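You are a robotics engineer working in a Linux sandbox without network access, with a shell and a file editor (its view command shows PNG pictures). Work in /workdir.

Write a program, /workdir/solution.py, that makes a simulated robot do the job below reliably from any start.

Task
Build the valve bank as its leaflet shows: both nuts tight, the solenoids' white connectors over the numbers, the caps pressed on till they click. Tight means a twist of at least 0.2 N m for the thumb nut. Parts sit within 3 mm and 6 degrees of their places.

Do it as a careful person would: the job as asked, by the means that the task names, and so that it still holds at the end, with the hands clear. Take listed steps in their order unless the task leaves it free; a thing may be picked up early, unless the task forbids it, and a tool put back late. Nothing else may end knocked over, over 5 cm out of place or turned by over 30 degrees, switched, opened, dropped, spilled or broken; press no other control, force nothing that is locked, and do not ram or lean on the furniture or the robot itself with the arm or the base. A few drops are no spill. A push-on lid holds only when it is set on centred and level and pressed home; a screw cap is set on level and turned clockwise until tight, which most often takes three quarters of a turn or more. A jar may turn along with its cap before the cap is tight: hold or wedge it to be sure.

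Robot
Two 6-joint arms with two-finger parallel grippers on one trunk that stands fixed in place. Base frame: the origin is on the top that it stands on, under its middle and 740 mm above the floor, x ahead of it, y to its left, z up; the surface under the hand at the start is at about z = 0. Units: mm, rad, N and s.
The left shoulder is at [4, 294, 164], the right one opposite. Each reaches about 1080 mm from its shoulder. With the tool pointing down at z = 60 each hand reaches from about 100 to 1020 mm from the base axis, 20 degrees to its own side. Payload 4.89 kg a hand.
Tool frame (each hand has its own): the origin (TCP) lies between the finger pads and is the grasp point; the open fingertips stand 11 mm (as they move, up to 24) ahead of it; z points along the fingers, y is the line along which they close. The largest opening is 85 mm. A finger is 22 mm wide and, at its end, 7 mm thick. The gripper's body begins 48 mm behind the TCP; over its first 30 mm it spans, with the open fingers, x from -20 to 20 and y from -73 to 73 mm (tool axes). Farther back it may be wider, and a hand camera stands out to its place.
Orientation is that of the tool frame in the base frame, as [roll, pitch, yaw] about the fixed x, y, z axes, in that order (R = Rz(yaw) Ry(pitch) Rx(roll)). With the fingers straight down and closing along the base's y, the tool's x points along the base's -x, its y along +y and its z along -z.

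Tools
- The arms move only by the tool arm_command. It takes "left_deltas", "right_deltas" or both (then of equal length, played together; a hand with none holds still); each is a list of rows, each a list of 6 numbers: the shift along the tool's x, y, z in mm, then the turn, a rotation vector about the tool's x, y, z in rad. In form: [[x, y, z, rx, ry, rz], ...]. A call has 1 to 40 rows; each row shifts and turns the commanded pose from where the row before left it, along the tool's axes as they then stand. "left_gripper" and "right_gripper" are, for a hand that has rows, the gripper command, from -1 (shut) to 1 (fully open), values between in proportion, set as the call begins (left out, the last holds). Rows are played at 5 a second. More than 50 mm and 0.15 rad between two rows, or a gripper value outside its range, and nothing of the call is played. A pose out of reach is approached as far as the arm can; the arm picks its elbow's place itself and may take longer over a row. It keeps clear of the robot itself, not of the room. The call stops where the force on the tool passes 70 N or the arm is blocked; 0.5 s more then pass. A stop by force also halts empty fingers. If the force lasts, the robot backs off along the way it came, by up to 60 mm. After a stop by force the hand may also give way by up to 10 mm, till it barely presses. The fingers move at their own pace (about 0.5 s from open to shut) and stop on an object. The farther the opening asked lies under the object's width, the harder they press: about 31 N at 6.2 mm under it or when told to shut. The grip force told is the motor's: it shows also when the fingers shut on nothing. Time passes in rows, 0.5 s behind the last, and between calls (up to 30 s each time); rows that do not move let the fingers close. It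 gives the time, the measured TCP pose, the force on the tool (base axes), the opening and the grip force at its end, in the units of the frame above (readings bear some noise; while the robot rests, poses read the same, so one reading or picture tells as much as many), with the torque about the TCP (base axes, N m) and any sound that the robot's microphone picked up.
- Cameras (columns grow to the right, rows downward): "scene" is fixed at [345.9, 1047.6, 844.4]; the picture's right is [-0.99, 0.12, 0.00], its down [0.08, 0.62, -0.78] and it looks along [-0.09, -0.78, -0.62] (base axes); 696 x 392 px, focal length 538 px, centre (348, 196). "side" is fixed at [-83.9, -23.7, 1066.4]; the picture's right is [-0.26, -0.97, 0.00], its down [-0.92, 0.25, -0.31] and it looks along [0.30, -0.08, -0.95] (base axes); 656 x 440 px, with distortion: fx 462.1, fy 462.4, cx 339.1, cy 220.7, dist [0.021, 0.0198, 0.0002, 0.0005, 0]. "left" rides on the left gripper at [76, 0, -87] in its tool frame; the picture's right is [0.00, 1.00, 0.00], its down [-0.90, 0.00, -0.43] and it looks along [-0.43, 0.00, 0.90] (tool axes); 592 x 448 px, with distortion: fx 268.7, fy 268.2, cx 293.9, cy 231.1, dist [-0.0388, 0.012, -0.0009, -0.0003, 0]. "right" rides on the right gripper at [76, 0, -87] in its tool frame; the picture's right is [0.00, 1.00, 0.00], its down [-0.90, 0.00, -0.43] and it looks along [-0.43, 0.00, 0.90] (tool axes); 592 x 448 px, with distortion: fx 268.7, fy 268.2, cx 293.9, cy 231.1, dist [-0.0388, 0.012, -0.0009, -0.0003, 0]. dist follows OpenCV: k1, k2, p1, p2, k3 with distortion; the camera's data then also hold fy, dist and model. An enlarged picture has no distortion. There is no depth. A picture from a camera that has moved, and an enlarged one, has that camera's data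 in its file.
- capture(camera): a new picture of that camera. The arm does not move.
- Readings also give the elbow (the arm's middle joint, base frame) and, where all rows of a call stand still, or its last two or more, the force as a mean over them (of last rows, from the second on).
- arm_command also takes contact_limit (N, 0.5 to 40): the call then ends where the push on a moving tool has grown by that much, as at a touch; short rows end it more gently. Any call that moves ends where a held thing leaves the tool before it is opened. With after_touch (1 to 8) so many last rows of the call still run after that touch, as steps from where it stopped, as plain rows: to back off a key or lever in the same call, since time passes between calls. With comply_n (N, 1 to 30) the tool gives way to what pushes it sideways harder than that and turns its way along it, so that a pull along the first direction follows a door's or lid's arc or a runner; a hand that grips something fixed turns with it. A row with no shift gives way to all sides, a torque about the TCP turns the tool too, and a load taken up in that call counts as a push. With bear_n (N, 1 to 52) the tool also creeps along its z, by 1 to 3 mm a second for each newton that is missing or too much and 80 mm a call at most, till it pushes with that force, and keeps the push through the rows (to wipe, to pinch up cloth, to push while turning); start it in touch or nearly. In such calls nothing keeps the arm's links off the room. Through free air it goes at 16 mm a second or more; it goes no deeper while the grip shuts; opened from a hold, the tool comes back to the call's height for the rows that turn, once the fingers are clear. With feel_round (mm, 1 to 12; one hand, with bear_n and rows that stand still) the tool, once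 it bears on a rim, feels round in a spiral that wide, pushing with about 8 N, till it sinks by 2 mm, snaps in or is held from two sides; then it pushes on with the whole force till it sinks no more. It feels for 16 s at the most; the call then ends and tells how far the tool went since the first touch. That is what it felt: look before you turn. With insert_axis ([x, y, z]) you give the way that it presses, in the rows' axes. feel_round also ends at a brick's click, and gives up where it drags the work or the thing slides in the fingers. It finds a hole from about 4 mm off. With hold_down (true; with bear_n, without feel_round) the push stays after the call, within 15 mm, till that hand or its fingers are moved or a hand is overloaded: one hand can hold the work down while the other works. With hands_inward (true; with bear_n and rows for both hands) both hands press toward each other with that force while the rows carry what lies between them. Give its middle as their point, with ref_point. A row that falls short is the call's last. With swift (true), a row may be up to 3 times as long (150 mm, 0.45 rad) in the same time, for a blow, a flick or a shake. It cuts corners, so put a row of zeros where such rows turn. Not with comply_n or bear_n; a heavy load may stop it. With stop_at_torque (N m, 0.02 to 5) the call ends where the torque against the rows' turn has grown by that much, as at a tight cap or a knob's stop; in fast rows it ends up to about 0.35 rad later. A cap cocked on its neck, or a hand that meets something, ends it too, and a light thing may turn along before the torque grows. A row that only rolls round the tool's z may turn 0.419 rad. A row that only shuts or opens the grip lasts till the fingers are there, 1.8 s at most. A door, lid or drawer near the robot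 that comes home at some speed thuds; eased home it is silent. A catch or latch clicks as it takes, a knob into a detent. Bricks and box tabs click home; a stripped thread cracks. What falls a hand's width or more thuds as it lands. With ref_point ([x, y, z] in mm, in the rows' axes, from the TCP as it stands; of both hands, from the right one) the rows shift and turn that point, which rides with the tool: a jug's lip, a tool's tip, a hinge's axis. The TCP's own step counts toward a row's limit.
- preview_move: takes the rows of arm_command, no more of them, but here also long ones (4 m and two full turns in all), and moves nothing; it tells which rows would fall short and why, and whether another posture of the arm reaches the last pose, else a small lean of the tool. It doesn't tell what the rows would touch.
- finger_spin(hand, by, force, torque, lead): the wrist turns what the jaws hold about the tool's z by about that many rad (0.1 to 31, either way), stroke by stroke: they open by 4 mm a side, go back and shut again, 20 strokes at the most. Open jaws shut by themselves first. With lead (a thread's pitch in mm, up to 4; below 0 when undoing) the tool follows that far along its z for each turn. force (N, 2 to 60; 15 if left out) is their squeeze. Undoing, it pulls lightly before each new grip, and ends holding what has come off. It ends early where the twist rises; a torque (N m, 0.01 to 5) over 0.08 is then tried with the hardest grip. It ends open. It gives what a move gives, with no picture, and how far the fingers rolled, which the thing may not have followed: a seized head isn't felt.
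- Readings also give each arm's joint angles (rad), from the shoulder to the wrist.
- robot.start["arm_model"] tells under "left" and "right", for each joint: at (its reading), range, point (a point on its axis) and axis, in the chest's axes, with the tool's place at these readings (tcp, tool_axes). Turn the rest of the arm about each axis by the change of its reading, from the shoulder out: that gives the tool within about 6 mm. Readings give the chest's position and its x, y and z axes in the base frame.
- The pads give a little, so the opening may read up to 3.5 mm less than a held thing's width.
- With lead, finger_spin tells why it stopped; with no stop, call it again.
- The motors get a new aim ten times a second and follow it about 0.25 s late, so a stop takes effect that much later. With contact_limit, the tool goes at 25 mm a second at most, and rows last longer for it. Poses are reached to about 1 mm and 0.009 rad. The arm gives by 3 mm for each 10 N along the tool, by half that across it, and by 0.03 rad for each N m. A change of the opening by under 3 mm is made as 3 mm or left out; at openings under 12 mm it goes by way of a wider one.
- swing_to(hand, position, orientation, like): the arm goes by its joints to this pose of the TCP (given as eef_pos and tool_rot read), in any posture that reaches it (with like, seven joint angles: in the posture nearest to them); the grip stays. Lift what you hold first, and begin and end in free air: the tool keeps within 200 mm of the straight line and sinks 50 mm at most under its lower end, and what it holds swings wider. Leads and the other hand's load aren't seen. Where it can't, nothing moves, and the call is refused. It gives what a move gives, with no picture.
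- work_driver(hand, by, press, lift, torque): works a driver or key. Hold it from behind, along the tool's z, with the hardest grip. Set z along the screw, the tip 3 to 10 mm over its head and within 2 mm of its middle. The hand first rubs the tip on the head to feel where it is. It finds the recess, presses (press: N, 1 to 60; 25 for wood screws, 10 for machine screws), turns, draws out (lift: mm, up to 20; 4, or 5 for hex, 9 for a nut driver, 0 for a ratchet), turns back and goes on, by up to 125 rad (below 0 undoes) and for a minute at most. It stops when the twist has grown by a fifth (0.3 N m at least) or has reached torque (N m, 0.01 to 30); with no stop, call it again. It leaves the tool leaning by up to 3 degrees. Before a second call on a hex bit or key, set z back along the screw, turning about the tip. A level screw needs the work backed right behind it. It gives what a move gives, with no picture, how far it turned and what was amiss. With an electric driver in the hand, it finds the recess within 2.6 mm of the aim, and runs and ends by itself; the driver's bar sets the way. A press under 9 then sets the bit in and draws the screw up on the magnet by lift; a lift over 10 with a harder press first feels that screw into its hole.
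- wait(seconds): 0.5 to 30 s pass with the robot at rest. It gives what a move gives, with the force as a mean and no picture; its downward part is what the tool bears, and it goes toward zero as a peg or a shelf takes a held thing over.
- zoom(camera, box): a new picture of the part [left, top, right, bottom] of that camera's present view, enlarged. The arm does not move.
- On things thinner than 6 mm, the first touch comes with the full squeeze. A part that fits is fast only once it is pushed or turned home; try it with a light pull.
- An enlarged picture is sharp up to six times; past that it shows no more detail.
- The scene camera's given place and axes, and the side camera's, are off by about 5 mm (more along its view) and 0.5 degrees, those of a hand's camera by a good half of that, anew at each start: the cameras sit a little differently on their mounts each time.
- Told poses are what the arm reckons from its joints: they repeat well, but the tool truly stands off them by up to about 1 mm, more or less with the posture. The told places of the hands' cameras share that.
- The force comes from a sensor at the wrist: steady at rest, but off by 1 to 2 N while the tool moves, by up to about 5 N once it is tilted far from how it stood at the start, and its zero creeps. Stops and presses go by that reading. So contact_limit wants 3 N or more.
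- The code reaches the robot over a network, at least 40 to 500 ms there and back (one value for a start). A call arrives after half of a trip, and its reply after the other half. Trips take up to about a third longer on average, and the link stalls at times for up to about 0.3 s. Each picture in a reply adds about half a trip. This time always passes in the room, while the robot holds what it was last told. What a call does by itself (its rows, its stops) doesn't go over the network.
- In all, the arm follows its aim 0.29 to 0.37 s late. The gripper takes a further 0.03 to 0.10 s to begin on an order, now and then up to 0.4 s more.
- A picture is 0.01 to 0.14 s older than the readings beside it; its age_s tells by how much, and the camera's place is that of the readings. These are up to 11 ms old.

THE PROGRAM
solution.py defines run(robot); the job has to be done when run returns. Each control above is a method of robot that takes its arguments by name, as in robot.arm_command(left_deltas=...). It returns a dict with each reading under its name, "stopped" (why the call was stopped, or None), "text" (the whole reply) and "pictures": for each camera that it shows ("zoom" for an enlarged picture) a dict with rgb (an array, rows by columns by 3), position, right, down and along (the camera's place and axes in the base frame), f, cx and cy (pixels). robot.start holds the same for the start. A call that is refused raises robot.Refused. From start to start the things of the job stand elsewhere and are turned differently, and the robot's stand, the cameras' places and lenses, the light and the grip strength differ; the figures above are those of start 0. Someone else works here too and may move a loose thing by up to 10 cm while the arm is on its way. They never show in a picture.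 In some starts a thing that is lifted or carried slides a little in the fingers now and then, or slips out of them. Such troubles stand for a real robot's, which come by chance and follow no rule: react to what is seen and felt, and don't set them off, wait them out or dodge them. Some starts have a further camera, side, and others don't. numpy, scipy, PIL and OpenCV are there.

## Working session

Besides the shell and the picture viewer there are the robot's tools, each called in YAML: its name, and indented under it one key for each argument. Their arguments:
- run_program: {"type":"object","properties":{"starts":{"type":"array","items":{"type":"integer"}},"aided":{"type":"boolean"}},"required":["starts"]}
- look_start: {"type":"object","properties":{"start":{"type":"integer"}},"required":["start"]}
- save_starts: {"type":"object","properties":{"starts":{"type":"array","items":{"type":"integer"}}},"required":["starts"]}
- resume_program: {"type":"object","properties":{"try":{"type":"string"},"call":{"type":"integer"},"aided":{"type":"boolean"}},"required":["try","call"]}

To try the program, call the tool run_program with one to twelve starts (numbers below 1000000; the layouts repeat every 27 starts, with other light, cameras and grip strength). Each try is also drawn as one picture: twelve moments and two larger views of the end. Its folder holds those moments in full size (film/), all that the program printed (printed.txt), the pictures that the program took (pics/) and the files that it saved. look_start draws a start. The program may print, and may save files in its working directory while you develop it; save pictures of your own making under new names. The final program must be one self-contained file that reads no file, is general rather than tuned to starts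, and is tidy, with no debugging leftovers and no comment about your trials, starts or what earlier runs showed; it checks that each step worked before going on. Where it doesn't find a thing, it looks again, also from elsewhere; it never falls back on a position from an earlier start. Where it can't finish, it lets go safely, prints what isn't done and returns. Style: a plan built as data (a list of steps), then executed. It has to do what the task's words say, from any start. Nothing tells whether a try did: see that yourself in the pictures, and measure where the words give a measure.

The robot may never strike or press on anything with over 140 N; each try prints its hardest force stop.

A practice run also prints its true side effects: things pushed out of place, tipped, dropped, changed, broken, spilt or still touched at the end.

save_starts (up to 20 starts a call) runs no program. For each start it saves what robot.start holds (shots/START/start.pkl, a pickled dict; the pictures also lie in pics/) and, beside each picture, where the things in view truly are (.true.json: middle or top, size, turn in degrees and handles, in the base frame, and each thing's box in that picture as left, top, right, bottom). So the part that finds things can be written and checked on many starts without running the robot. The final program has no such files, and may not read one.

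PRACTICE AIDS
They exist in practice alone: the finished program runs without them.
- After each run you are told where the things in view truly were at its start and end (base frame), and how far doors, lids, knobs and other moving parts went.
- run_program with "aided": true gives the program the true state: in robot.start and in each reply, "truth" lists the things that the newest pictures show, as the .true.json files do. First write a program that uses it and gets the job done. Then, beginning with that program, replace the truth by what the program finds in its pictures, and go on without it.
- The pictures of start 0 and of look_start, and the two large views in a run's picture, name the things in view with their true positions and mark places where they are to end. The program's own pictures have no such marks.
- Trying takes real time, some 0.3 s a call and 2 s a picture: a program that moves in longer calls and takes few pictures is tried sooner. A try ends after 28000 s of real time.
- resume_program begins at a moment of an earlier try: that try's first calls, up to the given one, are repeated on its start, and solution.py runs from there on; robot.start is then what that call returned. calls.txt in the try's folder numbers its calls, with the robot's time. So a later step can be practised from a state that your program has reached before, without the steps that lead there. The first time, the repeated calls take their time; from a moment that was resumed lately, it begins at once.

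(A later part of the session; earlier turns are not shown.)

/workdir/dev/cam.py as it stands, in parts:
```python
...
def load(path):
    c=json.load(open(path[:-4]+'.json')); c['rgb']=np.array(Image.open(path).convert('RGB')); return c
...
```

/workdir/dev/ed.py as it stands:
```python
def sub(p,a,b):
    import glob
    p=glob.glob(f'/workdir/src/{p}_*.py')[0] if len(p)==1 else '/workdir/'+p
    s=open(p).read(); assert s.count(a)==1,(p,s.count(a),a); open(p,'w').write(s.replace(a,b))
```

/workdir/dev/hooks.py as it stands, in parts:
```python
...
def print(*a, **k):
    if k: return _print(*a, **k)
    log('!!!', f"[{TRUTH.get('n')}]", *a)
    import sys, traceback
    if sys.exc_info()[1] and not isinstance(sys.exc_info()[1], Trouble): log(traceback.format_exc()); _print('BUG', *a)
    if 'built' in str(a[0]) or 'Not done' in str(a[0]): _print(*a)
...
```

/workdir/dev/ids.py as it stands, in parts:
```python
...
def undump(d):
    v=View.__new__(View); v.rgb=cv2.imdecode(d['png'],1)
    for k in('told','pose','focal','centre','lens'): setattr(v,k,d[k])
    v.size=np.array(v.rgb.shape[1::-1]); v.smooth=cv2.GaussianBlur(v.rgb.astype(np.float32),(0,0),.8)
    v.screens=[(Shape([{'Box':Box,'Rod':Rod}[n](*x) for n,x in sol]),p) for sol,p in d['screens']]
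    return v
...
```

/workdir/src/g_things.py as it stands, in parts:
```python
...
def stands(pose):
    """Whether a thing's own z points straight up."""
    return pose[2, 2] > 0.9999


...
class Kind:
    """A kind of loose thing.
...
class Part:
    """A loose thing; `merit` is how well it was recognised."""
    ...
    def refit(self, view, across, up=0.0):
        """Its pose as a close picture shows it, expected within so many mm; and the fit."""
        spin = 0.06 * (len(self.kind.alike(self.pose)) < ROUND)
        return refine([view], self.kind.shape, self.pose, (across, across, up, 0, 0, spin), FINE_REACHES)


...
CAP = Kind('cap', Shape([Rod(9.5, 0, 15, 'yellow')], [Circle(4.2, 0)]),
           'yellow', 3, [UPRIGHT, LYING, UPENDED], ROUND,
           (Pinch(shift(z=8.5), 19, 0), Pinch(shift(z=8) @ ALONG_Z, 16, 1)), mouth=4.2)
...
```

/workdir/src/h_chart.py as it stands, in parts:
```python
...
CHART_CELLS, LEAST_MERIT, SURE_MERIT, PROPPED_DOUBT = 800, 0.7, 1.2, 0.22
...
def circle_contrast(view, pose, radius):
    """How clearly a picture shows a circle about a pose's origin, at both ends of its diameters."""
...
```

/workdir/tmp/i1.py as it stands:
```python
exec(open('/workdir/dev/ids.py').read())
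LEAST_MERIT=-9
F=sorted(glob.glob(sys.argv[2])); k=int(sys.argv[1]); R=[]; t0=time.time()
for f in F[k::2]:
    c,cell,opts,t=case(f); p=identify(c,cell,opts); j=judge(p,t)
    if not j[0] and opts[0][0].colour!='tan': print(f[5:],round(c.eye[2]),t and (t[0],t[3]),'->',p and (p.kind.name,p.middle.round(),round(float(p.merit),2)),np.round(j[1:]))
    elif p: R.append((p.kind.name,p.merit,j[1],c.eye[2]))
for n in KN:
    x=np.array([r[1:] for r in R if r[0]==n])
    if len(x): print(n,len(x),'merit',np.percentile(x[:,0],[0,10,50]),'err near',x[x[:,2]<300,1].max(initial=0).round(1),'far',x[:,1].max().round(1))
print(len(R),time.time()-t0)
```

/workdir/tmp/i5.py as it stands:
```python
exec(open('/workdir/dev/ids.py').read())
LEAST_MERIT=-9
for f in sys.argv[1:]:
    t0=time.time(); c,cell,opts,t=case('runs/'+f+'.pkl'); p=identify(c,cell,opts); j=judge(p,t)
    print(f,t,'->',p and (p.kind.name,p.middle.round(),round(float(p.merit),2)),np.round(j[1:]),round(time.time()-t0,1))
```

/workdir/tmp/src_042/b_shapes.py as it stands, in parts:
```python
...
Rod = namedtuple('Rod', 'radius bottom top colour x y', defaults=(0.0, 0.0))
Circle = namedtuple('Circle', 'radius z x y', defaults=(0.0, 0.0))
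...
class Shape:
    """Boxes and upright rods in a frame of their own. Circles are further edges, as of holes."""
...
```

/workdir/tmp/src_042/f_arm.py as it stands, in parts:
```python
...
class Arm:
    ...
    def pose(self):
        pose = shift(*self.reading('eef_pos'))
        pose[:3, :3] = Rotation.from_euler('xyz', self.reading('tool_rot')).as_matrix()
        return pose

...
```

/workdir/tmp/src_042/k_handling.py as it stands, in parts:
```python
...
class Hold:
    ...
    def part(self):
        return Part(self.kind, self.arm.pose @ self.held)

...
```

```bash
cd /workdir && cat src/b_shapes.py src/c_view.py; cat dev/ids.py
```

```text
# ---------------------------------------------------------------- shapes

Box = namedtuple('Box', 'low high colour')
Rod = namedtuple('Rod', 'radius bottom top colour x y', defaults=(0.0, 0.0))
Circle = namedtuple('Circle', 'radius z x y', defaults=(0.0, 0.0))


def box(length, width, bottom, top, colour, x=0.0, y=0.0):
    return Box(np.array([x - length / 2, y - width / 2, bottom]),
               np.array([x + length / 2, y + width / 2, top]), colour)


def ring(radius, z, x, y, count):
    """Points on a level circle, and its tangents there."""
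    angle = np.arange(count) * 2 * PI / count
    c, s = np.cos(angle), np.sin(angle)
    return np.c_[x + radius * c, y + radius * s, np.full(count, z)], np.c_[-s, c, 0 * c]


def line(start, end, spacing):
    """Points on a straight edge, its corners left out, and its direction there."""
    start, end = np.asarray(start, float), np.asarray(end, float)
    length = norm(end - start)
    count = max(2, int(length / spacing))
    share = (np.arange(count)[:, None] + 1) / (count + 1)
    return start + share * (end - start), np.tile((end - start) / length, (count, 1))


def hull_points(solid):
    if isinstance(solid, Box):
        return np.array(list(itertools.product(*zip(solid.low, solid.high))))
    return np.vstack([ring(solid.radius, z, solid.x, solid.y, 16)[0]
                      for z in (solid.bottom, solid.top)])


def blocks(solid, points, eye):
    """Which of the points the solid hides from the eye."""
    skin = 0.25
    way = eye - points
    way = np.where(np.abs(way) < 1e-9, 1e-9, way)
    if isinstance(solid, Box):
        a, b = (solid.low + skin - points) / way, (solid.high - skin - points) / way
        enter, leave = np.minimum(a, b).max(1), np.maximum(a, b).min(1)
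    else:
        a = (solid.bottom + skin - points[:, 2]) / way[:, 2]
        b = (solid.top - skin - points[:, 2]) / way[:, 2]
        out, flat = points[:, :2] - [solid.x, solid.y], way[:, :2]
        square = (flat ** 2).sum(1)
        middle = -(out * flat).sum(1) / square
        spread = middle ** 2 - ((out ** 2).sum(1) - (solid.radius - skin) ** 2) / square
        half = np.where(spread > 0, np.sqrt(np.abs(spread)), -1.0)
        enter = np.maximum(np.minimum(a, b), middle - half)
        leave = np.minimum(np.maximum(a, b), middle + half)
    return (enter < leave) & (leave > 0) & (enter < 1)


def solid_gap(solid, points):
    """How far the points lie outside the solid; below zero inside it."""
    if isinstance(solid, Box):
        over = np.maximum(solid.low - points, points - solid.high)
    else:
        z = points[..., 2]
        over = np.stack([norm(points[..., :2] - [solid.x, solid.y]) - solid.radius,
                         np.maximum(solid.bottom - z, z - solid.top)], -1)
    return norm(np.maximum(over, 0)) + np.minimum(over.max(-1), 0)


class Shape:
    """Boxes and upright rods in a frame of their own. Circles are further edges, as of holes."""

    def __init__(self, solids, circles=(), spacing=2.0):
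        self.solids, self.circles, self.spacing = list(solids), list(circles), spacing
        self.hulls = [hull_points(solid) for solid in self.solids]
        self.corners = np.vstack(self.hulls)
        self.middle = (self.corners.min(0) + self.corners.max(0)) / 2
        self.radius = norm(self.corners - self.middle).max()

    @cached_property
    def creases(self):
        pieces = [self._circle(circle.radius, circle.z, circle) for circle in self.circles]
        for solid, corners in zip(self.solids, self.hulls):
            if isinstance(solid, Rod):
                pieces += [self._circle(solid.radius, z, solid) for z in (solid.bottom, solid.top)]
            else:
                pieces += [line(a, b, self.spacing) for a, b in itertools.combinations(corners, 2)
                           if (a != b).sum() == 1]
        return pieces

    @cached_property
    def skin(self):
        """Points all over its outside."""
        edges = [points[::6] for points, _ in self.creases[len(self.circles):]]
        return np.vstack([self.corners[::1 + len(self.corners) // 40], *edges])

    def _circle(self, radius, z, where):
        return ring(radius, z, where.x, where.y, int(max(24, 2 * PI * radius / self.spacing)))

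    def bottom(self, pose):
        return (self.corners @ pose[2, :3]).min() + pose[2, 3]

    def moved(self, pose, values):
        """A pose, shifted and turned along the base's axes; a turn leaves its bottom as high as it was."""
        middle = shift(*apply(pose, self.middle))
        turned = middle @ turn(*values[3:]) @ inverse(middle) @ pose
        return shift(*values[:2], values[2] + self.bottom(pose) - self.bottom(turned)) @ turned

    def gap(self, points):
        return np.min([solid_gap(solid, points) for solid in self.solids], axis=0)

    def hides(self, points, eye):
        return np.any([blocks(solid, points, eye) for solid in self.solids], axis=0)

    def far_to_near(self, eye):
        """The solids' numbers, in an order in which later ones hide earlier ones."""
        low = np.array([hull.min(0) for hull in self.hulls])
        high = np.array([hull.max(0) for hull in self.hulls])
        before = (((low[:, None] >= high) & (eye > high)) | ((high[:, None] <= low) & (eye < low))).any(2)
        return np.argsort(before.sum(1) - before.sum(0))

    def edges(self, eye):
        """The creases and outlines that are seen from the eye: points and tangents."""
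        pieces = list(self.creases)
        for rod in self.solids:
            if isinstance(rod, Rod):
                out = eye[:2] - [rod.x, rod.y]
                if norm(out) > rod.radius * 1.5:
                    for sign in (-1, 1):
                        angle = np.arctan2(out[1], out[0]) + sign * np.arccos(rod.radius / norm(out))
                        x, y = rod.x + rod.radius * np.cos(angle), rod.y + rod.radius * np.sin(angle)
                        pieces.append(line([x, y, rod.bottom], [x, y, rod.top], self.spacing))
        points, tangents = (np.vstack(part) for part in zip(*pieces))
        seen = ~self.hides(points, eye)
        return points[seen], tangents[seen]


# ---------------------------------------------------------------- pictures

class View:
    """A picture with its camera. `mount` is the camera's true pose in its `told` one."""

    def __init__(self, picture, told, mount):
        self.rgb = np.ascontiguousarray(picture['rgb'][..., :3])
        self.told, self.pose = told, told @ mount
        self.focal = np.array([picture['f'], picture.get('fy', picture['f'])], float)
        self.centre = np.array([picture['cx'], picture['cy']], float) - 0.5
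        self.lens = np.array(picture.get('dist', np.zeros(5)), float)
        self.size = np.array(self.rgb.shape[1::-1])
        self.smooth = cv2.GaussianBlur(self.rgb.astype(np.float32), (0, 0), 0.8)
        self.screens = []

    @cached_property
    def grain(self):
        """The slope that noise alone gives the picture, as `nearest_edges` measures it."""
        root = np.sqrt(self.smooth + 8)
        return np.median(norm(root[:, 2:] - root[:, :-2]))

    @property
    def eye(self):
        return self.pose[:3, 3]

    def pixels(self, points):
        """Where points of the camera's frame show; far outside if they are not ahead."""
        ahead = points[..., 2] > 5
        depth = np.where(ahead, points[..., 2], 1.0)
        x, y = points[..., 0] / depth, points[..., 1] / depth
        k1, k2, p1, p2, k3 = self.lens
        r2 = x * x + y * y
        gain = 1 + r2 * (k1 + r2 * (k2 + r2 * k3))
        bent = np.stack([x * gain + 2 * p1 * x * y + p2 * (r2 + 2 * x * x),
                         y * gain + p1 * (r2 + 2 * y * y) + 2 * p2 * x * y], -1)
        return np.where((ahead & (r2 < 4))[..., None], bent * self.focal + self.centre, -1e4)

    def project(self, points):
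        return self.pixels(apply(inverse(self.pose), points))

    def inside(self, pixels, border=2):
        return ((pixels >= border) & (pixels < self.size - 1 - border)).all(-1)

    def screened(self, points):
        """Which points lie behind the things that are known to stand in the way."""
        hidden = np.zeros(len(points), bool)
        for shape, pose in self.screens:
            back = inverse(pose)
            hidden |= shape.hides(apply(back, points), apply(back, self.eye))
        return hidden

    def on_level(self, pixel, z):
        """Where the ray through a pixel meets the level plane at height z."""
        flat = (np.asarray(pixel, float) - self.centre) / self.focal
        flat = cv2.undistortPoints(flat.reshape(1, 1, 2), np.eye(3), self.lens).ravel()
        ray = self.pose[:3, :3] @ np.r_[flat, 1.0]
        return self.eye + ray * (z - self.eye[2]) / min(ray[2], -1e-6)

    def slant(self, points):
        """How far from straight down (rad) the camera sees points."""
        return np.arctan2(norm(points[..., :2] - self.eye[:2]), self.eye[2] - points[..., 2])

    def scale(self, point):
        """Pixels to the mm at a point."""
        return self.focal[0] / max(apply(inverse(self.pose), point)[2], 5.0)

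    def sample(self, pixels, image=None):
        pixels = pixels.astype(np.float32)
        return cv2.remap(self.smooth if image is None else image, pixels[..., 0], pixels[..., 1],
                         cv2.INTER_LINEAR, borderMode=cv2.BORDER_REPLICATE)


def outline(view, shape, placed):
    """The visible edges of a shape at `placed` (camera frame): points, pixels, normals."""
    points, tangents = shape.edges(inverse(placed)[:3, 3])
    pixels = view.pixels(apply(placed, points))
    along = view.pixels(apply(placed, points + 0.1 * tangents)) - pixels
    keep = view.inside(pixels) & ~view.screened(apply(view.pose @ placed, points))
    normals = along[:, ::-1] * [1, -1] / (norm(along)[:, None] + 1e-9)
    return points[keep], pixels[keep], normals[keep]


def nearest_edges(view, pixels, normals, reach):
    """How far along its normal each pixel has an edge of the picture, and how strong."""
    count = int(np.ceil(reach)) + 2
    steps = np.arange(-count, count + 1.0)
    across = pixels[:, None] + steps[None, :, None] * normals[:, None]
    along = normals[:, None, ::-1] * [1.5, -1.5]
    profile = np.sqrt(sum(view.sample(across + k * along) for k in (-1, 0, 1)) / 3 + 8)
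    slope = norm(profile[:, 2:] - profile[:, :-2])
    before, here, after = slope[:, :-2], slope[:, 1:-1], slope[:, 2:]
    steps = steps[2:-2]
    merit = np.where((here >= before) & (here > after), np.sqrt(here), 0)
    merit = merit * np.exp(-(steps / reach) ** 2)
    best = np.arange(len(pixels)), merit.argmax(1)
    bend = np.minimum(before[best] - 2 * here[best] + after[best], -1e-6)
    fine = np.clip(0.5 * (before[best] - after[best]) / bend, -0.5, 0.5)
    return steps[best[1]] + fine, np.where(merit[best] > 0, here[best], 0)


Fit = namedtuple('Fit', 'values support count')
EDGE_CONTRAST = 0.3
FINE_REACHES = (3, 2, 1.5, 1, 0.7, 0.7)


def fit_edges(views, shape, place, spreads, reaches, start=0.0):
    """Fits a shape's edges to pictures.

    `place(values, view)` gives the shape's pose in a view's camera frame. The values begin
    at `start` and are expected within `spreads`. Edges are sought within each of `reaches`
    (mm) in turn. The support is the share of the visible edges that the pictures show.
    """
    spreads = np.asarray(spreads, float)
    values, support, count = np.zeros(len(spreads)) + start, 0.0, 0
    for reach in reaches:
        slopes, gaps, strengths, tolerances = [], [], [], []
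        for view in views:
            placed = place(values, view)
            points, pixels, normals = outline(view, shape, placed)
            if len(points) < 8:
                continue
            scale = view.focal[0] / apply(placed, points)[:, 2].mean()
            span = max(reach * scale, 2.0)
            gap, strength = nearest_edges(view, pixels, normals, span)
            nudged = [view.pixels(apply(place(values + nudge, view), points))
                      for nudge in np.diag(spreads * 1e-3)]
            slopes.append(np.stack([((n - pixels) * normals).sum(1) * 1e3 for n in nudged], 1))
            gaps.append(gap)
            strengths.append(strength)
            tolerances.append(np.full(len(gap), span / 4))
        if not gaps:
            return Fit(values, 0.0, 0)
        slope, gap, strength, tolerance = map(np.concatenate, (slopes, gaps, strengths, tolerances))
        trust = np.clip(strength / EDGE_CONTRAST - 0.7, 0, 2) / tolerance ** 2 / 8
        step = np.zeros(len(spreads))
        for _ in range(6):
            weight = trust / (1 + ((gap - slope @ step) / tolerance) ** 2)
            step = np.linalg.solve(slope.T * weight @ slope + np.eye(len(step)),
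                                   slope.T @ (weight * gap) - values / spreads)
        values = values + step * spreads
        close = np.abs(gap - slope @ step) < 2 * tolerance
        support, count = np.mean(close & (strength > EDGE_CONTRAST)), len(gap)
    return Fit(values, support, count)


def refine(views, shape, pose, spreads, reaches):
    """Fits a shape that is near a pose. `spreads` are for the values of `Shape.moved`."""
    fit = fit_edges(views, shape, lambda values, view: inverse(view.pose) @ shape.moved(pose, values),
                    np.maximum(spreads, 1e-4), reaches)
    return shape.moved(pose, fit.values), fit
exec(open('/workdir/dev/sv.py').read())
import pickle,re
KN={k.name:k for k in KINDS}
TN={'valve cartridge':'cartridge','solenoid cap':'cap','cartridge rack':'rack'}
def undump(d):
    v=View.__new__(View); v.rgb=cv2.imdecode(d['png'],1)
    for k in('told','pose','focal','centre','lens'): setattr(v,k,d[k])
    v.size=np.array(v.rgb.shape[1::-1]); v.smooth=cv2.GaussianBlur(v.rgb.astype(np.float32),(0,0),.8)
    v.screens=[(Shape([{'Box':Box,'Rod':Rod}[n](*x) for n,x in sol]),p) for sol,p in d['screens']]
    return v
def case(f):
    d=pickle.load(open(f,'rb')); v=undump(d['view']); c=Chart(v,d['top'],d['white'])
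    colour=KN[d['options'][0][0]].colour; cs=kindred(colour); p=c.point(d['cell'],12)
    opts=[(k,l) for k in KINDS if k.colour in cs for l in sorted({l for n,l in d['options']})]
    v.screens=[(sh,P) for sh,P in v.screens if not(sh.solids[0].colour in cs and sh.radius<130 and sh.solids[0].colour!='any' and len(sh.solids)<5 and norm(apply(P,sh.middle)[:2]-p[:2])<40)]; c=Chart(v,d['top'],d['white'])
    bl=c.blobs(cs,5,80); cell=min(bl,key=lambda x:norm(x-d['cell'])) if bl else d['cell']
    T=[(TN.get(t['name'],t['name']),np.array(t['centre']),t['yaw'],t['tilt']) for t in d['truth'] or []]
    T=[t for t in T if t[0] in KN and KN[t[0]].colour in cs]
    t=min(T,key=lambda t:norm(t[1][:2]-p[:2])) if T else None
    if t and norm(t[1][:2]-p[:2])>(45 if colour not in('blue','tan') else 120): t=None
    return c,cell,opts,t
def judge(part,t):
    if part is None or t is None: return part is None and t is None,0,0,0
    n,ctr,yaw,tilt=t; d=norm(ctr[:2]-part.middle[:2]); ti=np.degrees(np.arccos(part.pose[2,2].clip(-1,1)))
    dy=np.degrees(wrap(heading(part.pose)-np.radians(yaw))) if 'sol' in n and tilt<10 else 0
    if 'sol' in n: tilt=min(tilt,180-tilt); ti=min(ti,180-ti)
    return n==part.kind.name and d<6 and abs(ti-tilt)<14 and abs(dy)<10 and abs(ctr[2]-part.middle[2])<3.5,d,ti,dy
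```

```bash
cd /workdir && cat src/j_grips.py; cat tmp/r_drop.py; cat dev/hooks.py
```

```text
# ---------------------------------------------------------------- choosing how to take a part

PINCH_DEPTH, PAD_WIDTH, FINGER_THICKNESS, TIP_CLEARANCE = 5.5, 22.0, 7.0, 1.7
FINGER_ROOM, HOVER_HEIGHT, NEAR_HEIGHT = 10.0, 110.0, 45.0
LEANS = np.arange(-17, 19) * PI / 18
# How far off the pads' middle a part is taken, and by how much the fingers open round it.
ROOMY = [(0, FINGER_ROOM)]
SNUG = list(itertools.product((0, 7, -7), (FINGER_ROOM, 5)))
EASY, FAIR = 10, 18
# A grip's pose is the tool's in the part's frame. A move takes a part from its `place` to its
# seat or, if it has a `goal`, to that pose in the open, from where a later move takes it on.
# A grip of no width is that of a drag: the shut fingertips stand PRESS_GAP over the part.
PRESS_GAP = 6.0
Grip = namedtuple('Grip', 'pose width opening cost')
Move = namedtuple('Move', 'cost arm part place grip goal')
cost = attrgetter('cost')


def lean_of(tool):
    """How far the fingers lean from straight down; infinite if that is too far to work so."""
    lean = np.arccos(np.clip(-tool[2, 2], -1, 1))
    return lean if abs(tool[2, 1]) < 0.45 and lean < 1.1 else np.inf


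def flips(pose):
    """How many quarter turns a part is from upright."""
    return round(np.arccos(np.clip(pose[2, 2], -1, 1)) / (PI / 2))


def hover(tool):
    """The pose from which the hand comes down along its fingers."""
    return tool @ shift(z=HOVER_HEIGHT / tool[2, 2])


def grips(kind, attitudes, leans, ways):
    """Yields the grips that keep the fingertips off the bench with the part in these attitudes."""
    for pinch, side, lean in itertools.product(kind.pinches, (0, PI), leans):
        tip, half = tip_ahead(pinch.width), pinch.width / 2 + FINGER_THICKNESS
        tips = [[x * PAD_WIDTH / 2, y * half, tip] for x in (-1, 1) for y in (-1, 1)]
        centred = pinch.frame @ hand_pose((0, 0, 0), side, lean) @ shift(z=PINCH_DEPTH - tip)
        leaning = sum(lean_of(attitude @ centred) ** 2 for attitude in attitudes)
        is_new = side == 0 or lean != 0 or kind.spins == 1
        for aside, room in ways if np.isfinite(leaning) and is_new else []:
            pose = deepest = centred @ shift(x=aside)
            for up in [attitude[2, :3] for attitude in attitudes]:
                lack = (kind.shape.corners @ up).min() + TIP_CLEARANCE - (apply(pose, tips) @ up).min()
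                pose = shift(*up * max(lack, 0)) @ pose
            off = (inverse(deepest) @ pose)[:3, 3]
            if -off[2] < 8.5 and abs(aside + off[0]) < 8:
                awkward = 3 * leaning - 0.5 * off[2] + 0.5 * abs(aside) + 0.6 * (FINGER_ROOM - room)
                yield Grip(pose, pinch.width, min(pinch.width + room, FULL_OPENING), pinch.cost + awkward)


def grip_costs(bench, arm, kind, grip, places, part=None, slack=0.0):
    """How crowded it is to hold a part at each of some places, and to carry it to or from there."""
    tools = np.array([place @ grip.pose for place in places]).reshape(-1, 4, 4)
    costs = bench.room(arm, grip.opening, floor=-1, slack=slack).crowding(tools)
    ways = [pose for tool in tools[costs < np.inf]
            for pose in (tool @ shift(z=-35), tool @ shift(z=-70), hover(tool))]
    laden = bench.room(arm, grip.opening, but=part, load=apply(inverse(grip.pose), kind.shape.skin), slack=slack)
    costs[costs < np.inf] += laden.crowding(ways).reshape(-1, 3).mean(1)
    for failed in [tool for each, tool in bench.failures if each is arm]:
        is_near = (norm(tools[:, :3, 3] - failed[:3, 3]) < 25) & (tools[:, :3, 2] @ failed[:3, 2] > 0.97)
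        costs += is_near * (3 + 6 * (tools[:, :3, 0] @ failed[:3, 0] > 0.8))
    return costs


def pick_up(bench, arm, part, grip):
    """The best of the ways round in which a grip can take a part, with the camera on it; as a move."""
    places = part.kind.alike(part.pose)
    eyes = (places @ grip.pose @ shift(z=-NEAR_HEIGHT) @ CAMERA_IN_TOOL)[:, :3, 3]
    camera_sinks = max(-(part.pose @ grip.pose)[2, 0], 0)
    costs = grip.cost + 3 * camera_sinks + grip_costs(bench, arm, part.kind, grip, places, part)
    costs += 8 * MAST_FOOT.hides(eyes, part.middle)
    costs += [0.25 * norm(untwist(inverse(arm.pose) @ place @ grip.pose)[3:]) for place in places]
    return Move(costs.min(), arm, part, places[costs.argmin()], grip, None)


def onto_seat(bench, arm, kind, grip, seat, slack=0.0):
    """The best of the ways round in which a part in a grip can be seated: its cost and its pose.

    A nut needs room for whole turns, and begins where the wrist has a long turn ahead.
    """
    places = kind.alike(seat)
    costs = grip_costs(bench, arm, kind, grip, places, slack=slack)
    joints = [solve_joints(arm.side, place @ grip.pose) for place in places]
    rolls = np.array([np.nan if each is None else arm.side * each[5] for each in joints])
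    if kind is NUT:
        is_free = np.isfinite(costs).sum() >= len(costs) - 2 and np.isfinite(costs[np.abs(rolls) < 2.95]).all()
        costs += 2 * np.nan_to_num(np.abs(rolls - 2.5)) if is_free else np.inf
    else:
        costs += 0.1 * np.nan_to_num(np.abs(rolls))
    return costs.min(), places[costs.argmin()]


def open_places(bench, kind, attitude, near):
    """The poses in which a part can rest that way up on free spots, those on the best spot first."""
    things = bench.things() + MAST
    places = [shift(*spot) @ turn(z=k * PI / 4) @ kind.resting(attitude)
              for spot in bench.free_spots(near) for k in range(8)]

    def is_clear(place):
        skin = np.vstack([apply(pose, kind.shape.skin) for pose in (place, kind.left_alone(place))])
        return min(shape_gap(skin, *thing).min() for thing in things) > 12

    return list(filter(is_clear, places))


def direct_moves(bench, parts, seat, arm):
    """Yields the moves that take one of some standing parts straight to a seat."""
    kind = parts[0].kind
    for grip in grips(kind, [UPRIGHT], [0.0], ROOMY):
        takes = [pick_up(bench, arm, part, grip) for part in parts if stands(part.pose)]
        if any(np.isfinite(move.cost) for move in takes):
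            seating, _ = onto_seat(bench, arm, kind, grip, seat)
            yield from (move._replace(cost=move.cost + seating) for move in takes)


def relay_moves(bench, part, attitude, ways, arm):
    """Yields a few good moves that set a part down in the open, in an attitude."""
    takes = []
    for grip in sorted(grips(part.kind, [part.pose, attitude], LEANS, ways), key=cost):
        if sum(move.cost < grip.cost for move in takes) < 3:
            takes.append(pick_up(bench, arm, part, grip))
    takes = sorted((move for move in takes if np.isfinite(move.cost)), key=cost)[:3]
    goals = open_places(bench, part.kind, attitude, part.middle) if takes else []
    for move in takes:
        costs = move.cost + grip_costs(bench, arm, part.kind, move.grip, goals) + 0.02 * np.arange(len(goals))
        yield from (move._replace(cost=costs[k], goal=goals[k]) for k in np.argsort(costs)[:10])


def relay_rounds(bench, parts, most_flips, ways):
    """The kinds of relay that there are for some parts, those that leave one upright first."""
    options = [(part, attitude) for part in parts for attitude in part.kind.attitudes
               if flips(attitude) <= most_flips]
    return [partial(relay_moves, bench, part, attitude, ways)
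            for part, attitude in sorted(options, key=lambda option: flips(option[1]))]


def presses(part):
    """Yields the grips in which the shut fingertips can press on a part's top."""
    for centre in np.unique([pinch.frame[:3, 3] for pinch in part.kind.pinches], axis=0):
        column = apply(part.pose, centre) + np.arange(80)[:, None] * UP
        top = column[part.kind.shape.gap(apply(inverse(part.pose), column)) <= 0][-1]
        for yaw, lean in itertools.product(np.arange(8) * PI / 4, (0, 0.3)):
            tool = hand_pose(top, yaw, lean) @ shift(z=-PRESS_GAP - tip_ahead(0))
            yield Grip(inverse(part.pose) @ tool, 0, 0, norm(centre - part.kind.shape.middle) / 15 + 8 * lean)


def drag_moves(bench, part, arm):
    """Yields moves that drag a part over the bench to where it has more room."""
    skin, things = apply(part.pose, part.kind.shape.skin), bench.things(part) + MAST + posts(80)
    ways = np.vstack([ring(length, 0, 0, 0, 16)[0] for length in (35, 70)])
    points = skin + np.linspace(0, 1, 9)[:, None, None, None] * ways[:, None]
    gaps = np.min([shape_gap(points, *thing) for thing in things] + [(points[..., :2] - bench.top[0]).min(-1)], 0)
    rooms = -np.exp(-gaps / 25).mean(-1)
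    rubs = np.maximum(min(gaps[0].min(), 2) - 1.5 - gaps.min(2), 0).mean(0)
    gains = 1 - rooms[-1] / rooms[0] - rubs / 6
    ways, gains = ways[gains > 0.15], gains[gains > 0.15]
    takes = [pick_up(bench, arm, part, grip) for grip in presses(part)] if len(ways) else []
    for move in sorted(takes, key=cost)[:4]:
        goals = [shift(*way) @ move.place for way in ways]
        costs = move.cost + grip_costs(bench, arm, part.kind, move.grip, goals, part) + 10 * (1 - gains)
        yield move._replace(cost=costs.min(), goal=goals[costs.argmin()])


def sound_move(bench, rounds, seat, limit):
    """From the first round that has one, a move under the cost limit that leads on to the seat."""
    for moves_of in rounds:
        moves = list(moves_of(bench.arm))
        if not any(move.cost < EASY for move in moves):
            moves += [move._replace(cost=move.cost + 3) for move in moves_of(bench.idle)]
        for move in sorted(moves, key=cost)[:15]:
            if move.cost < limit and (move.goal is None or seat is None or leads_on(bench, move, seat, limit)):
                return move
    return None


def leads_on(bench, move, seat, limit):
    """Whether, after a relay, each further move can get the part nearer upright or onto its seat."""
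    after, part = copy.copy(bench), Part(move.part.kind, move.part.kind.left_alone(move.goal))
    after.loose = [part if each is move.part else each for each in bench.loose]
    rounds = [partial(direct_moves, after, [part], seat), *relay_rounds(after, [part], flips(part.pose) - 1, ROOMY)]
    return sound_move(after, rounds, seat, limit) is not None


def choose_move(bench, kind, seat):
    """The next move toward seating a part of a kind; if none can be gripped, one that makes room."""
    parts = sorted((part for part in bench.loose if part.kind is kind), key=attrgetter('merit'))[::-1]
    if not parts:
        raise Impasse(f'no {kind.name} is to be seen')
    seated = [part for part in parts if norm(part.pose[:3, 3] - seat[:3, 3]) < 20]
    parts = seated or parts[:kind.count - sum(part.kind is kind for part in bench.fitted)]
    points = np.vstack([seat[:3, 3], *(part.corners for part in parts)])
    distances = {other: norm(points - other.middle).min() for other in bench.loose
                 if other.kind.pinches and other not in parts}
    neighbours = [other for other in sorted(distances, key=distances.get) if distances[other] < 90]
    rounds = [partial(direct_moves, bench, parts, seat), *relay_rounds(bench, parts, 2, SNUG)]
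    makeshifts = [partial(drag_moves, bench, part) for part in parts] + relay_rounds(bench, neighbours, 2, SNUG)
    for (options, target), limit in itertools.product(((rounds, seat), (makeshifts, None)), (FAIR, np.inf)):
        move = sound_move(bench, options, target, np.inf if seated else limit)
        if move:
            return move
    raise Impasse(f'neither hand can get at a {kind.name}')

def toss(bench, step):
    arm, rng = bench.arm, TRUTH['rng']
    lift(bench)
    seat = bench.manifold @ step.seat
    _, place = onto_seat(bench, arm, step.kind, bench.hold.grip, seat, SLACK)
    goal = shift(z=STEM_TOP + 40 - seat[2, 3]) @ place @ bench.hold.grip.pose
    poses = arm.poses_between(arm.joints, solve_joints(arm.side, goal))
    room = bench.room(arm, arm.opening, load=apply(bench.hold.held, step.kind.shape.skin), floor=90)
    if not np.isfinite(room.crowding(poses)).all() or not arm.accepts(poses): poses = [arm.aim @ shift(x=1)]
    rows = np.vstack([arm.rows_to(poses[0], np.inf), *rows_through(poses)])[:40]
    k = int(rng.integers(0, len(rows)))
    if k: arm.play(rows[:k])
    where = bench.hold.part.middle
    arm.play(rows[k:k + 3], bench.hold.grip.width + 14); bench.hold = None
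    arm.play([np.zeros(6)] * 5)
    arm.robot.capture(camera='scene'); T = list(TRUTH['last']); arm.robot.capture(camera=arm.name); T += TRUTH['last']
    word = step.kind.name.split()[-1]
    T = {tuple(np.round(t['centre'])): t for t in T if t['name'].endswith(word) and (word != 'solenoid' or t['name'] == step.kind.name)}
    log('=== TOSSED', step.kind.name, 'from', where.round(), [(np.round(t['centre']).astype(int).tolist(), round(t['yaw']), t['tilt']) for t in T.values()])
def drop_run(robot):
    bench, plan = survey([Arm(robot, name) for name in SIDES])
    TRUTH['rng'] = np.random.default_rng(int(abs(bench.manifold[1, 3]) * 1000))
    for step in plan[:UPTO]:
        if step.kind is NUT and NO_NUTS and not TOSSES.get('thumb nut'): continue
        for _ in range(TOSSES.get(step.kind.name, 0) * (step.actions is not TIGHTEN)):
            if not carry_out(bench, step._replace(actions=(fetch, toss))): log('=== STUCK'); return stand_clear(bench)
        ok = carry_out(bench, step); debug('done', step)
        if not ok: log('=== STUCK'); break
    stand_clear(bench)
def run(robot):
    try: drop_run(Spy(robot))
    except SystemExit: _print('dev time cap')
TRUTH['cap'] = 3000
NO_NUTS = True
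import os
N = int(os.getcwd().split('start')[-1])
MODES = {'bar': (4, {'clamp bar': 9}), 'cart': (3, {'cartridge': 5}), 'sol': (11, {k.name: 4 for k in SOLENOIDS}),
         'nut': (7, {'thumb nut': 5}), 'cap': (14, {'cap': 4})}
WHICH = {'nut': (14, 15, 17, 18, 20, 25), 'cap': (1, 8, 11, 16, 23, 24)}
UPTO, TOSSES = MODES[[k for k, v in WHICH.items() if N in v][0]]

# ======== DEV HOOKS (never in the final program)
import pickle, time
np.set_printoptions(suppress=True, precision=2, linewidth=200)
LOG = open('log.txt', 'a', buffering=1)
TRUTH, COUNT, T0 = {}, itertools.count(), time.time()
def log(*a): print(f'{time.time()-T0:5.0f}', *a, file=LOG)
class Spy:
    def __init__(s, robot):
        s.r, s.start, s.Refused, s.n, s.pics = robot, robot.start, robot.Refused, 0, 0
    def __getattr__(s, name):
        def call(**k):
            out = getattr(s.r, name)(**k); s.n += 1; TRUTH['n'] = s.n
            if 'truth' in out and name in ('capture', 'zoom'):
                t = out['truth']; TRUTH['last'] = t['things'] if isinstance(t, dict) else t
            if out.get('stopped') or out.get('heard'): log(f'  [{s.n}]', (out.get('stopped') or '').replace('the force on the tool changed by as much as was asked', 'TOUCH').split('; the commanded')[0][:150], out.get('heard') or '')
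            for key in out:
                if 'leant' in key: log(f'  [{s.n}] !!! LEANT', key, out[key])
            return out
        return call
def dump_view(v):
    return dict(png=cv2.imencode('.png', v.rgb)[1], told=v.told, pose=v.pose, focal=v.focal, centre=v.centre, lens=v.lens,
                screens=[([(type(x).__name__, tuple(x)) for x in sh.solids], p) for sh, p in v.screens])
_identify = identify
def identify(chart, cell, options, expected=()):
    part = _identify(chart, cell, options, expected); k = next(COUNT)
    pickle.dump(dict(view=dump_view(chart.view), white=chart.white, top=TRUTH['bench'].top, tool=TRUTH['bench'].arm.pose, cell=cell, options=[(x.name, l) for x, l in options], truth=TRUTH.get('last')), open(f'id{k:03d}.pkl', 'wb'))
    log('id', k, options[0][0].colour, chart.point(cell, 12)[:2].round(), '->', part and (part.kind.name, part.middle.round(1), round(float(np.degrees(np.arccos(part.pose[2, 2].clip(-1, 1))))), round(float(np.degrees(heading(part.pose)))), round(float(part.merit), 2)))
    return part
_init = Bench.__init__
def init(self, *a): TRUTH['bench'] = self; _init(self, *a)
_cal = Bench.calibrate
def cal(self, *a):
    r = _cal(self, *a); log('cal', self.arm.name, self.manifold[:2, 3], untwist(self.arm.mount) * [1, 1, 1, 1e3, 1e3, 1e3]); return r
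Bench.calibrate = cal
Bench.__init__ = init

def true_near(point, word):
    T = [t for t in TRUTH.get('last') or [] if word.split()[-1] in t['name'] and (word.split()[-1] != 'solenoid' or t['name'] == word)]
    if not T: return None
    t = min(T, key=lambda t: norm(np.array(t['centre']) - point))
    return f"true {(np.array(t['centre']) - point).round(1)} {t['yaw']} {t['tilt']}"
def state(a):
    return f"tcp {a.pose[:3,3]} F {a.reading('wrist_force')} Tz {a.reading('ft_torque')[2]} w {a.opening} g {a.reading('grip_force')} q5 {a.joints[5]:.2f}"
def keep(tag, view, **more):
    k = next(COUNT); b = TRUTH['bench']
    pickle.dump(dict(view=dump_view(view), tool=b.arm.pose, opening=b.arm.opening, truth=TRUTH.get('last'), held=b.hold and b.hold.held, **more), open(f'{tag}{k:03d}.pkl', 'wb'))
    return f'{tag}{k:03d}'
def slide(view, hold):
    arm = hold.arm; pads = shift(z=tip_ahead(hold.grip.width) - 6)
    f = fit_edges([view], hold.kind.shape, lambda v, w: inverse(w.pose) @ arm.pose @ pads @ twist([v[0], 0, v[1], 0, v[2], 0]) @ inverse(pads) @ hold.held, (3, 3, .15), (2, 1.5, 1, .7, .7))
    return f"slide {f.values[:2].round(1)} {np.degrees(f.values[2]):.1f} s {f.support:.2f}"
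def debug(tag, *a):
    b = TRUTH['bench']; arm = b.arm; n = f"[{TRUTH['n']}]"
    if time.time() - T0 > TRUTH.get('cap', 4200): raise SystemExit('dev time cap')
    if tag == 'near':
        move, place, fit, view = a; k = move.part.kind; dz = fit.values[2]
        log(n, keep(tag, view, kind=k.name, place=place), arm.name, k.name, 'w', move.grip.width, 'lean %.2f' % lean_of(place @ move.grip.pose), 'relay' if move.goal is not None else '', place[:3, 3].round(1), 'fit', fit.values[[0, 1]].round(1), 's %.2f dz %.1f' % (fit.support, dz), true_near(apply(place, k.shape.middle), k.name))
    elif tag == 'gripped':
        hold, fit, view = a; k = hold.kind
        log(n, keep(tag, view, kind=k.name, place=hold.part.pose, marks=hold.marks), 'w', arm.opening, 'g', arm.reading('grip_force'), 'fit', fit.values[[0, 1]].round(1), 's %.2f' % fit.support, 'off', untwist(hold.held @ hold.move.grip.pose)[:3].round(1), slide(view, hold), true_near(hold.part.middle, k.name))
    elif tag == 'gauge':
        k = b.hold.kind
        log(n, keep(tag, a[0], kind=k.name), 'w', arm.opening, 'still %.2f of %d med %.2f' % (a[1].mean(), len(a[1]), np.median(np.abs(a[2]))), slide(a[0], b.hold), true_near(b.hold.part.middle, k.name))
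    elif tag == 'manifold':
        log(n, keep(tag, a[2], place=a[0]), a[0][:3, 3], a[1].values[[0, 1, 5]], 's %.2f' % a[1].support, a[1].count)
    elif tag == 'mouth':
        part, poses, toward, view = a; k = part.kind
        log(n, keep(tag, view, kind=k.name, place=poses[0]), k.name, 'facing %.2f' % (poses[1][:3, 2] @ toward / norm(toward)), 'contrast %.2f' % circle_contrast(view, poses[0], k.mouth), true_near(part.middle, k.name))
    elif tag == 'left':
        log(n, '   left %.1f' % a[0], state(arm))
    elif tag == 'confirm':
        part, pose, fit, view = a
        log(n, keep(tag, view, kind=part.kind.name, place=part.pose), fit.values[:3], 'yaw %.1f s %.2f' % (np.degrees(wrap(heading(pose) - heading(part.pose))), fit.support), fit.count, true_near(part.middle, part.kind.name))
    elif tag == 'done':
        log(n, '=== DONE', a[0].title, 't', arm.readings['t'])
    else:
        log(n, '  ', tag, *[str(x)[:40] for x in a], state(arm))
_print = print
def print(*a, **k):
    if k: return _print(*a, **k)
    log('!!!', f"[{TRUTH.get('n')}]", *a)
    import sys, traceback
    if sys.exc_info()[1] and not isinstance(sys.exc_info()[1], Trouble): log(traceback.format_exc()); _print('BUG', *a)
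    if 'built' in str(a[0]) or 'Not done' in str(a[0]): _print(*a)
_run = run
def run(robot):
    try: _run(Spy(robot))
    except SystemExit: _print('dev time cap')
```

```bash
cd /workdir && cp -r src tmp/src_046 && python3 - <<'E'
import sys; sys.path.insert(0,'dev')
from ed import sub
sub('g', "CAP = Kind('cap', Shape([Rod(9.5, 0, 15, 'yellow')], [Circle(4.2, 0)]),", "CAP = Kind('cap', Shape([Rod(9.5, 0, 14.5, 'yellow')], [Circle(4.2, 0), Circle(8, 16)]),")
sub('h', """        bias = -PROPPED_DOUBT if tilt else 0.04 * stands(pose)
""", """        bias = -PROPPED_DOUBT if tilt else 0.04 * stands(pose)
        bias += 0.1 * any(part.kind is kind and abs(part.pose[:3, 2] @ pose[:3, 2]) > 0.9 for part in expected)
""")
sub('h', """    Where no resting pose is convincing, propped ones are tried, and those of the expected parts.
""", """    Where no resting pose is convincing, propped ones are tried, and those of the expected parts.
    In a close call, an attitude like that of an expected part wins.
""")
E
python3 tmp/i5.py 043_start1/id273 043_start8/id289
(python3 tmp/i1.py 0 'runs/032_start[12][0-4]/id*.pkl' > tmp/o0.txt &  python3 tmp/i1.py 1 'runs/032_start[12][0-4]/id*.pkl' > tmp/o1.txt; wait); cat tmp/o0.txt tmp/o1.txt
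```

```text
043_start1/id273 ('cap', array([371.,  94.,   9.]), -1.0, 90) -> ('cap', array([371.,  93.,  10.]), 1.27) [ 1. 90.  0.] 1.9
043_start8/id289 ('cap', array([145., 172.,   9.]), -90.0, 90) -> ('cap', array([145., 172.,  10.]), 1.31) [ 0. 90.  0.] 1.8
032_start24/id025.pkl 261 ('cartridge', 0) -> ('cartridge', array([299., -53.,  38.]), 1.12) [3. 0. 0.]
clamp bar 11 merit [1.18 1.31 1.36] err near 1.1 far 3.4
rack 7 merit [1.15 1.15 1.22] err near 0.0 far 112.2
bar rest 2 merit [1.1  1.11 1.14] err near 0.0 far 0.0
cartridge 21 merit [1.43 1.56 1.62] err near 2.0 far 4.1
thumb nut 31 merit [1.16 1.18 1.45] err near 1.7 far 2.9
cap 26 merit [1.26 1.28 1.3 ] err near 1.9 far 3.8
red solenoid 12 merit [1.27 1.28 1.32] err near 1.8 far 2.4
black solenoid 6 merit [1.32 1.33 1.39] err near 0.7 far 2.9
green solenoid 12 merit [1.03 1.14 1.22] err near 1.2 far 1.7
128 276.61085510253906
clamp bar 12 merit [1.14 1.21 1.38] err near 2.2 far 2.8
rack 5 merit [1.17 1.19 1.22] err near 0.0 far 0.0
bar rest 3 merit [1.12 1.12 1.12] err near 0.0 far 1.8
cartridge 25 merit [1.45 1.48 1.6 ] err near 1.7 far 3.9
thumb nut 23 merit [1.15 1.18 1.44] err near 1.8 far 4.9
cap 33 merit [1.17 1.26 1.31] err near 2.0 far 3.8
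red solenoid 10 merit [0.99 1.29 1.37] err near 1.3 far 3.4
black solenoid 12 merit [1.31 1.33 1.36] err near 1.4 far 2.7
green solenoid 6 merit [1.06 1.13 1.24] err near 0.6 far 2.9
129 251.51555156707764
```

```bash
cd /workdir && cat > tmp/i8.py <<'E'
exec(open('/workdir/dev/ids.py').read())
import copy
OLD=copy.copy(CAP); OLD.shape=Shape([Rod(9.5, 0, 15, 'yellow')], [Circle(4.2, 0)])
for tag in ('near','gripped','confirm','mouth'):
    R=[]
    for f in sorted(glob.glob(f'runs/03[127]_start*/{tag}*.pkl')+glob.glob(f'runs/043_start*/{tag}*.pkl')):
        d=pickle.load(open(f,'rb'))
        if d['kind']!='cap': continue
        v=undump(d['view']); row=[]
        for K in (OLD,CAP):
            p=Part(K,d['place'])
            pose,fit=p.refit(v,0.7,3) if tag=='confirm' else p.refit(v,2)
            row+=[fit.support,fit.count,*(pose[:3,3]-d['place'][:3,3])]
            if tag=='mouth': row[-1]=circle_contrast(v,pose,4.2)
            if tag=='near': row[-1]=p.refit(v,3,6)[1].support-fit.support
        R.append(row+[d['place'][2,2]])
    R=np.array(R)
    for name,m in (('up',R[:,-1]>.9),('lying',abs(R[:,-1])<.9),('down',R[:,-1]<-.9)):
        if m.any():
            print(tag,name,m.sum())
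            for q in (0,10,50,100): print('   ',q,np.percentile(R[m,:5],q,axis=0).round(2),np.percentile(R[m,5:10],q,axis=0).round(2))
E
python3 tmp/i8.py
```

```text
near up 167
    0 [ 0.69 31.   -0.01 -0.01 -0.03] [ 0.82 56.   -0.29 -0.34 -0.04]
    10 [ 0.97 58.   -0.   -0.    0.  ] [ 0.92 83.   -0.17 -0.21 -0.01]
    50 [ 1. 59.  0. -0.  0.] [ 0.98 84.    0.01 -0.01  0.  ]
    100 [ 1.   59.    0.    0.02  0.14] [ 1.   84.    0.46  0.23  0.05]
near lying 38
    0 [ 0.66 51.   -0.07 -0.03 -0.1 ] [ 0.6  71.   -0.48 -0.47 -0.04]
    10 [ 0.68 59.   -0.01 -0.02 -0.03] [ 0.66 83.7  -0.29 -0.43 -0.03]
    50 [ 0.83 59.   -0.   -0.    0.  ] [ 0.85 84.    0.   -0.01  0.  ]
    100 [ 1.   84.    0.03  0.02  0.12] [  0.99 109.     0.43   0.43   0.25]
near down 15
    0 [ 0.8  82.   -0.01 -0.   -0.08] [ 0.69 82.   -0.1  -0.42 -0.05]
    10 [ 0.91 82.   -0.01 -0.   -0.07] [ 0.9  82.   -0.06 -0.08 -0.03]
    50 [ 0.98 83.   -0.    0.   -0.01] [ 0.98 83.    0.    0.06  0.  ]
    100 [ 1.   83.    0.    0.01  0.01] [ 1.   91.    0.38  0.2   0.09]
gripped up 166
    0 [ 0.   24.   -0.04 -0.03 -0.  ] [ 0.   49.   -0.37 -0.33 -0.  ]
    10 [ 0.84 31.   -0.   -0.    0.  ] [ 0.9  55.   -0.23 -0.3  -0.  ]
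    50 [ 0.94 32.    0.    0.    0.  ] [ 0.95 57.    0.01 -0.02  0.  ]
    100 [ 1.   46.    0.03  0.06  0.  ] [ 1.   72.    0.43  1.32  0.  ]
gripped lying 37
    0 [ 0.53 30.   -0.15 -2.45 -0.  ] [ 0.4  30.   -0.51 -1.56 -0.  ]
    10 [ 0.56 31.   -0.04 -0.24 -0.  ] [ 0.61 54.6  -0.38 -0.91 -0.  ]
    50 [ 0.79 33.    0.01  0.    0.  ] [ 0.8  58.    0.   -0.09  0.  ]
    100 [ 1.   57.    1.68  1.76  0.  ] [ 1.   67.    0.96  1.24  0.  ]
gripped down 15
    0 [ 0.55 52.   -0.03 -0.   -0.  ] [ 0.52 52.   -0.05 -0.03 -0.  ]
    10 [ 0.86 53.   -0.   -0.   -0.  ] [ 0.83 53.   -0.03 -0.03 -0.  ]
    50 [ 0.95 56.    0.    0.    0.  ] [ 0.89 56.   -0.    0.02 -0.  ]
    100 [ 0.98 65.    0.    0.05  0.  ] [ 0.98 65.    0.3   0.09  0.  ]
confirm up 79
    0 [ 0.97 58.   -0.45 -1.07 -1.31] [ 0.89 83.   -0.47 -1.28 -0.62]
    10 [ 0.97 58.   -0.23 -0.53 -0.89] [ 0.91 83.   -0.23 -0.53 -0.18]
    50 [ 0.98 59.    0.16 -0.07  0.01] [ 0.93 84.    0.15 -0.06  0.75]
    100 [ 1.   59.    0.75  0.81  1.85] [ 0.99 84.    0.74  0.97  2.57]
mouth lying 19
    0 [ 0.57 83.   -0.08 -0.03  0.07] [ 0.6  87.   -0.09 -0.26  0.06]
    10 [ 0.59 83.   -0.01 -0.    0.08] [ 0.62 87.   -0.04 -0.18  0.08]
    50 [ 0.7  83.    0.    0.    0.11] [ 0.71 87.    0.    0.05  0.11]
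    100 [ 0.77 83.    0.01  0.11  1.45] [ 0.76 87.    0.15  0.24  1.5 ]
mouth down 300
    0 [ 0.38 53.   -0.13 -0.27  0.04] [ 0.34 53.   -0.22 -0.39  0.04]
    10 [ 0.49 82.   -0.   -0.02  0.06] [ 0.52 82.   -0.04 -0.04  0.06]
    50 [ 0.7  83.    0.   -0.    0.14] [ 0.7  83.    0.    0.03  0.14]
    100 [ 0.98 84.    0.14  0.12  2.55] [ 0.98 92.    0.28  0.29  2.49]
```

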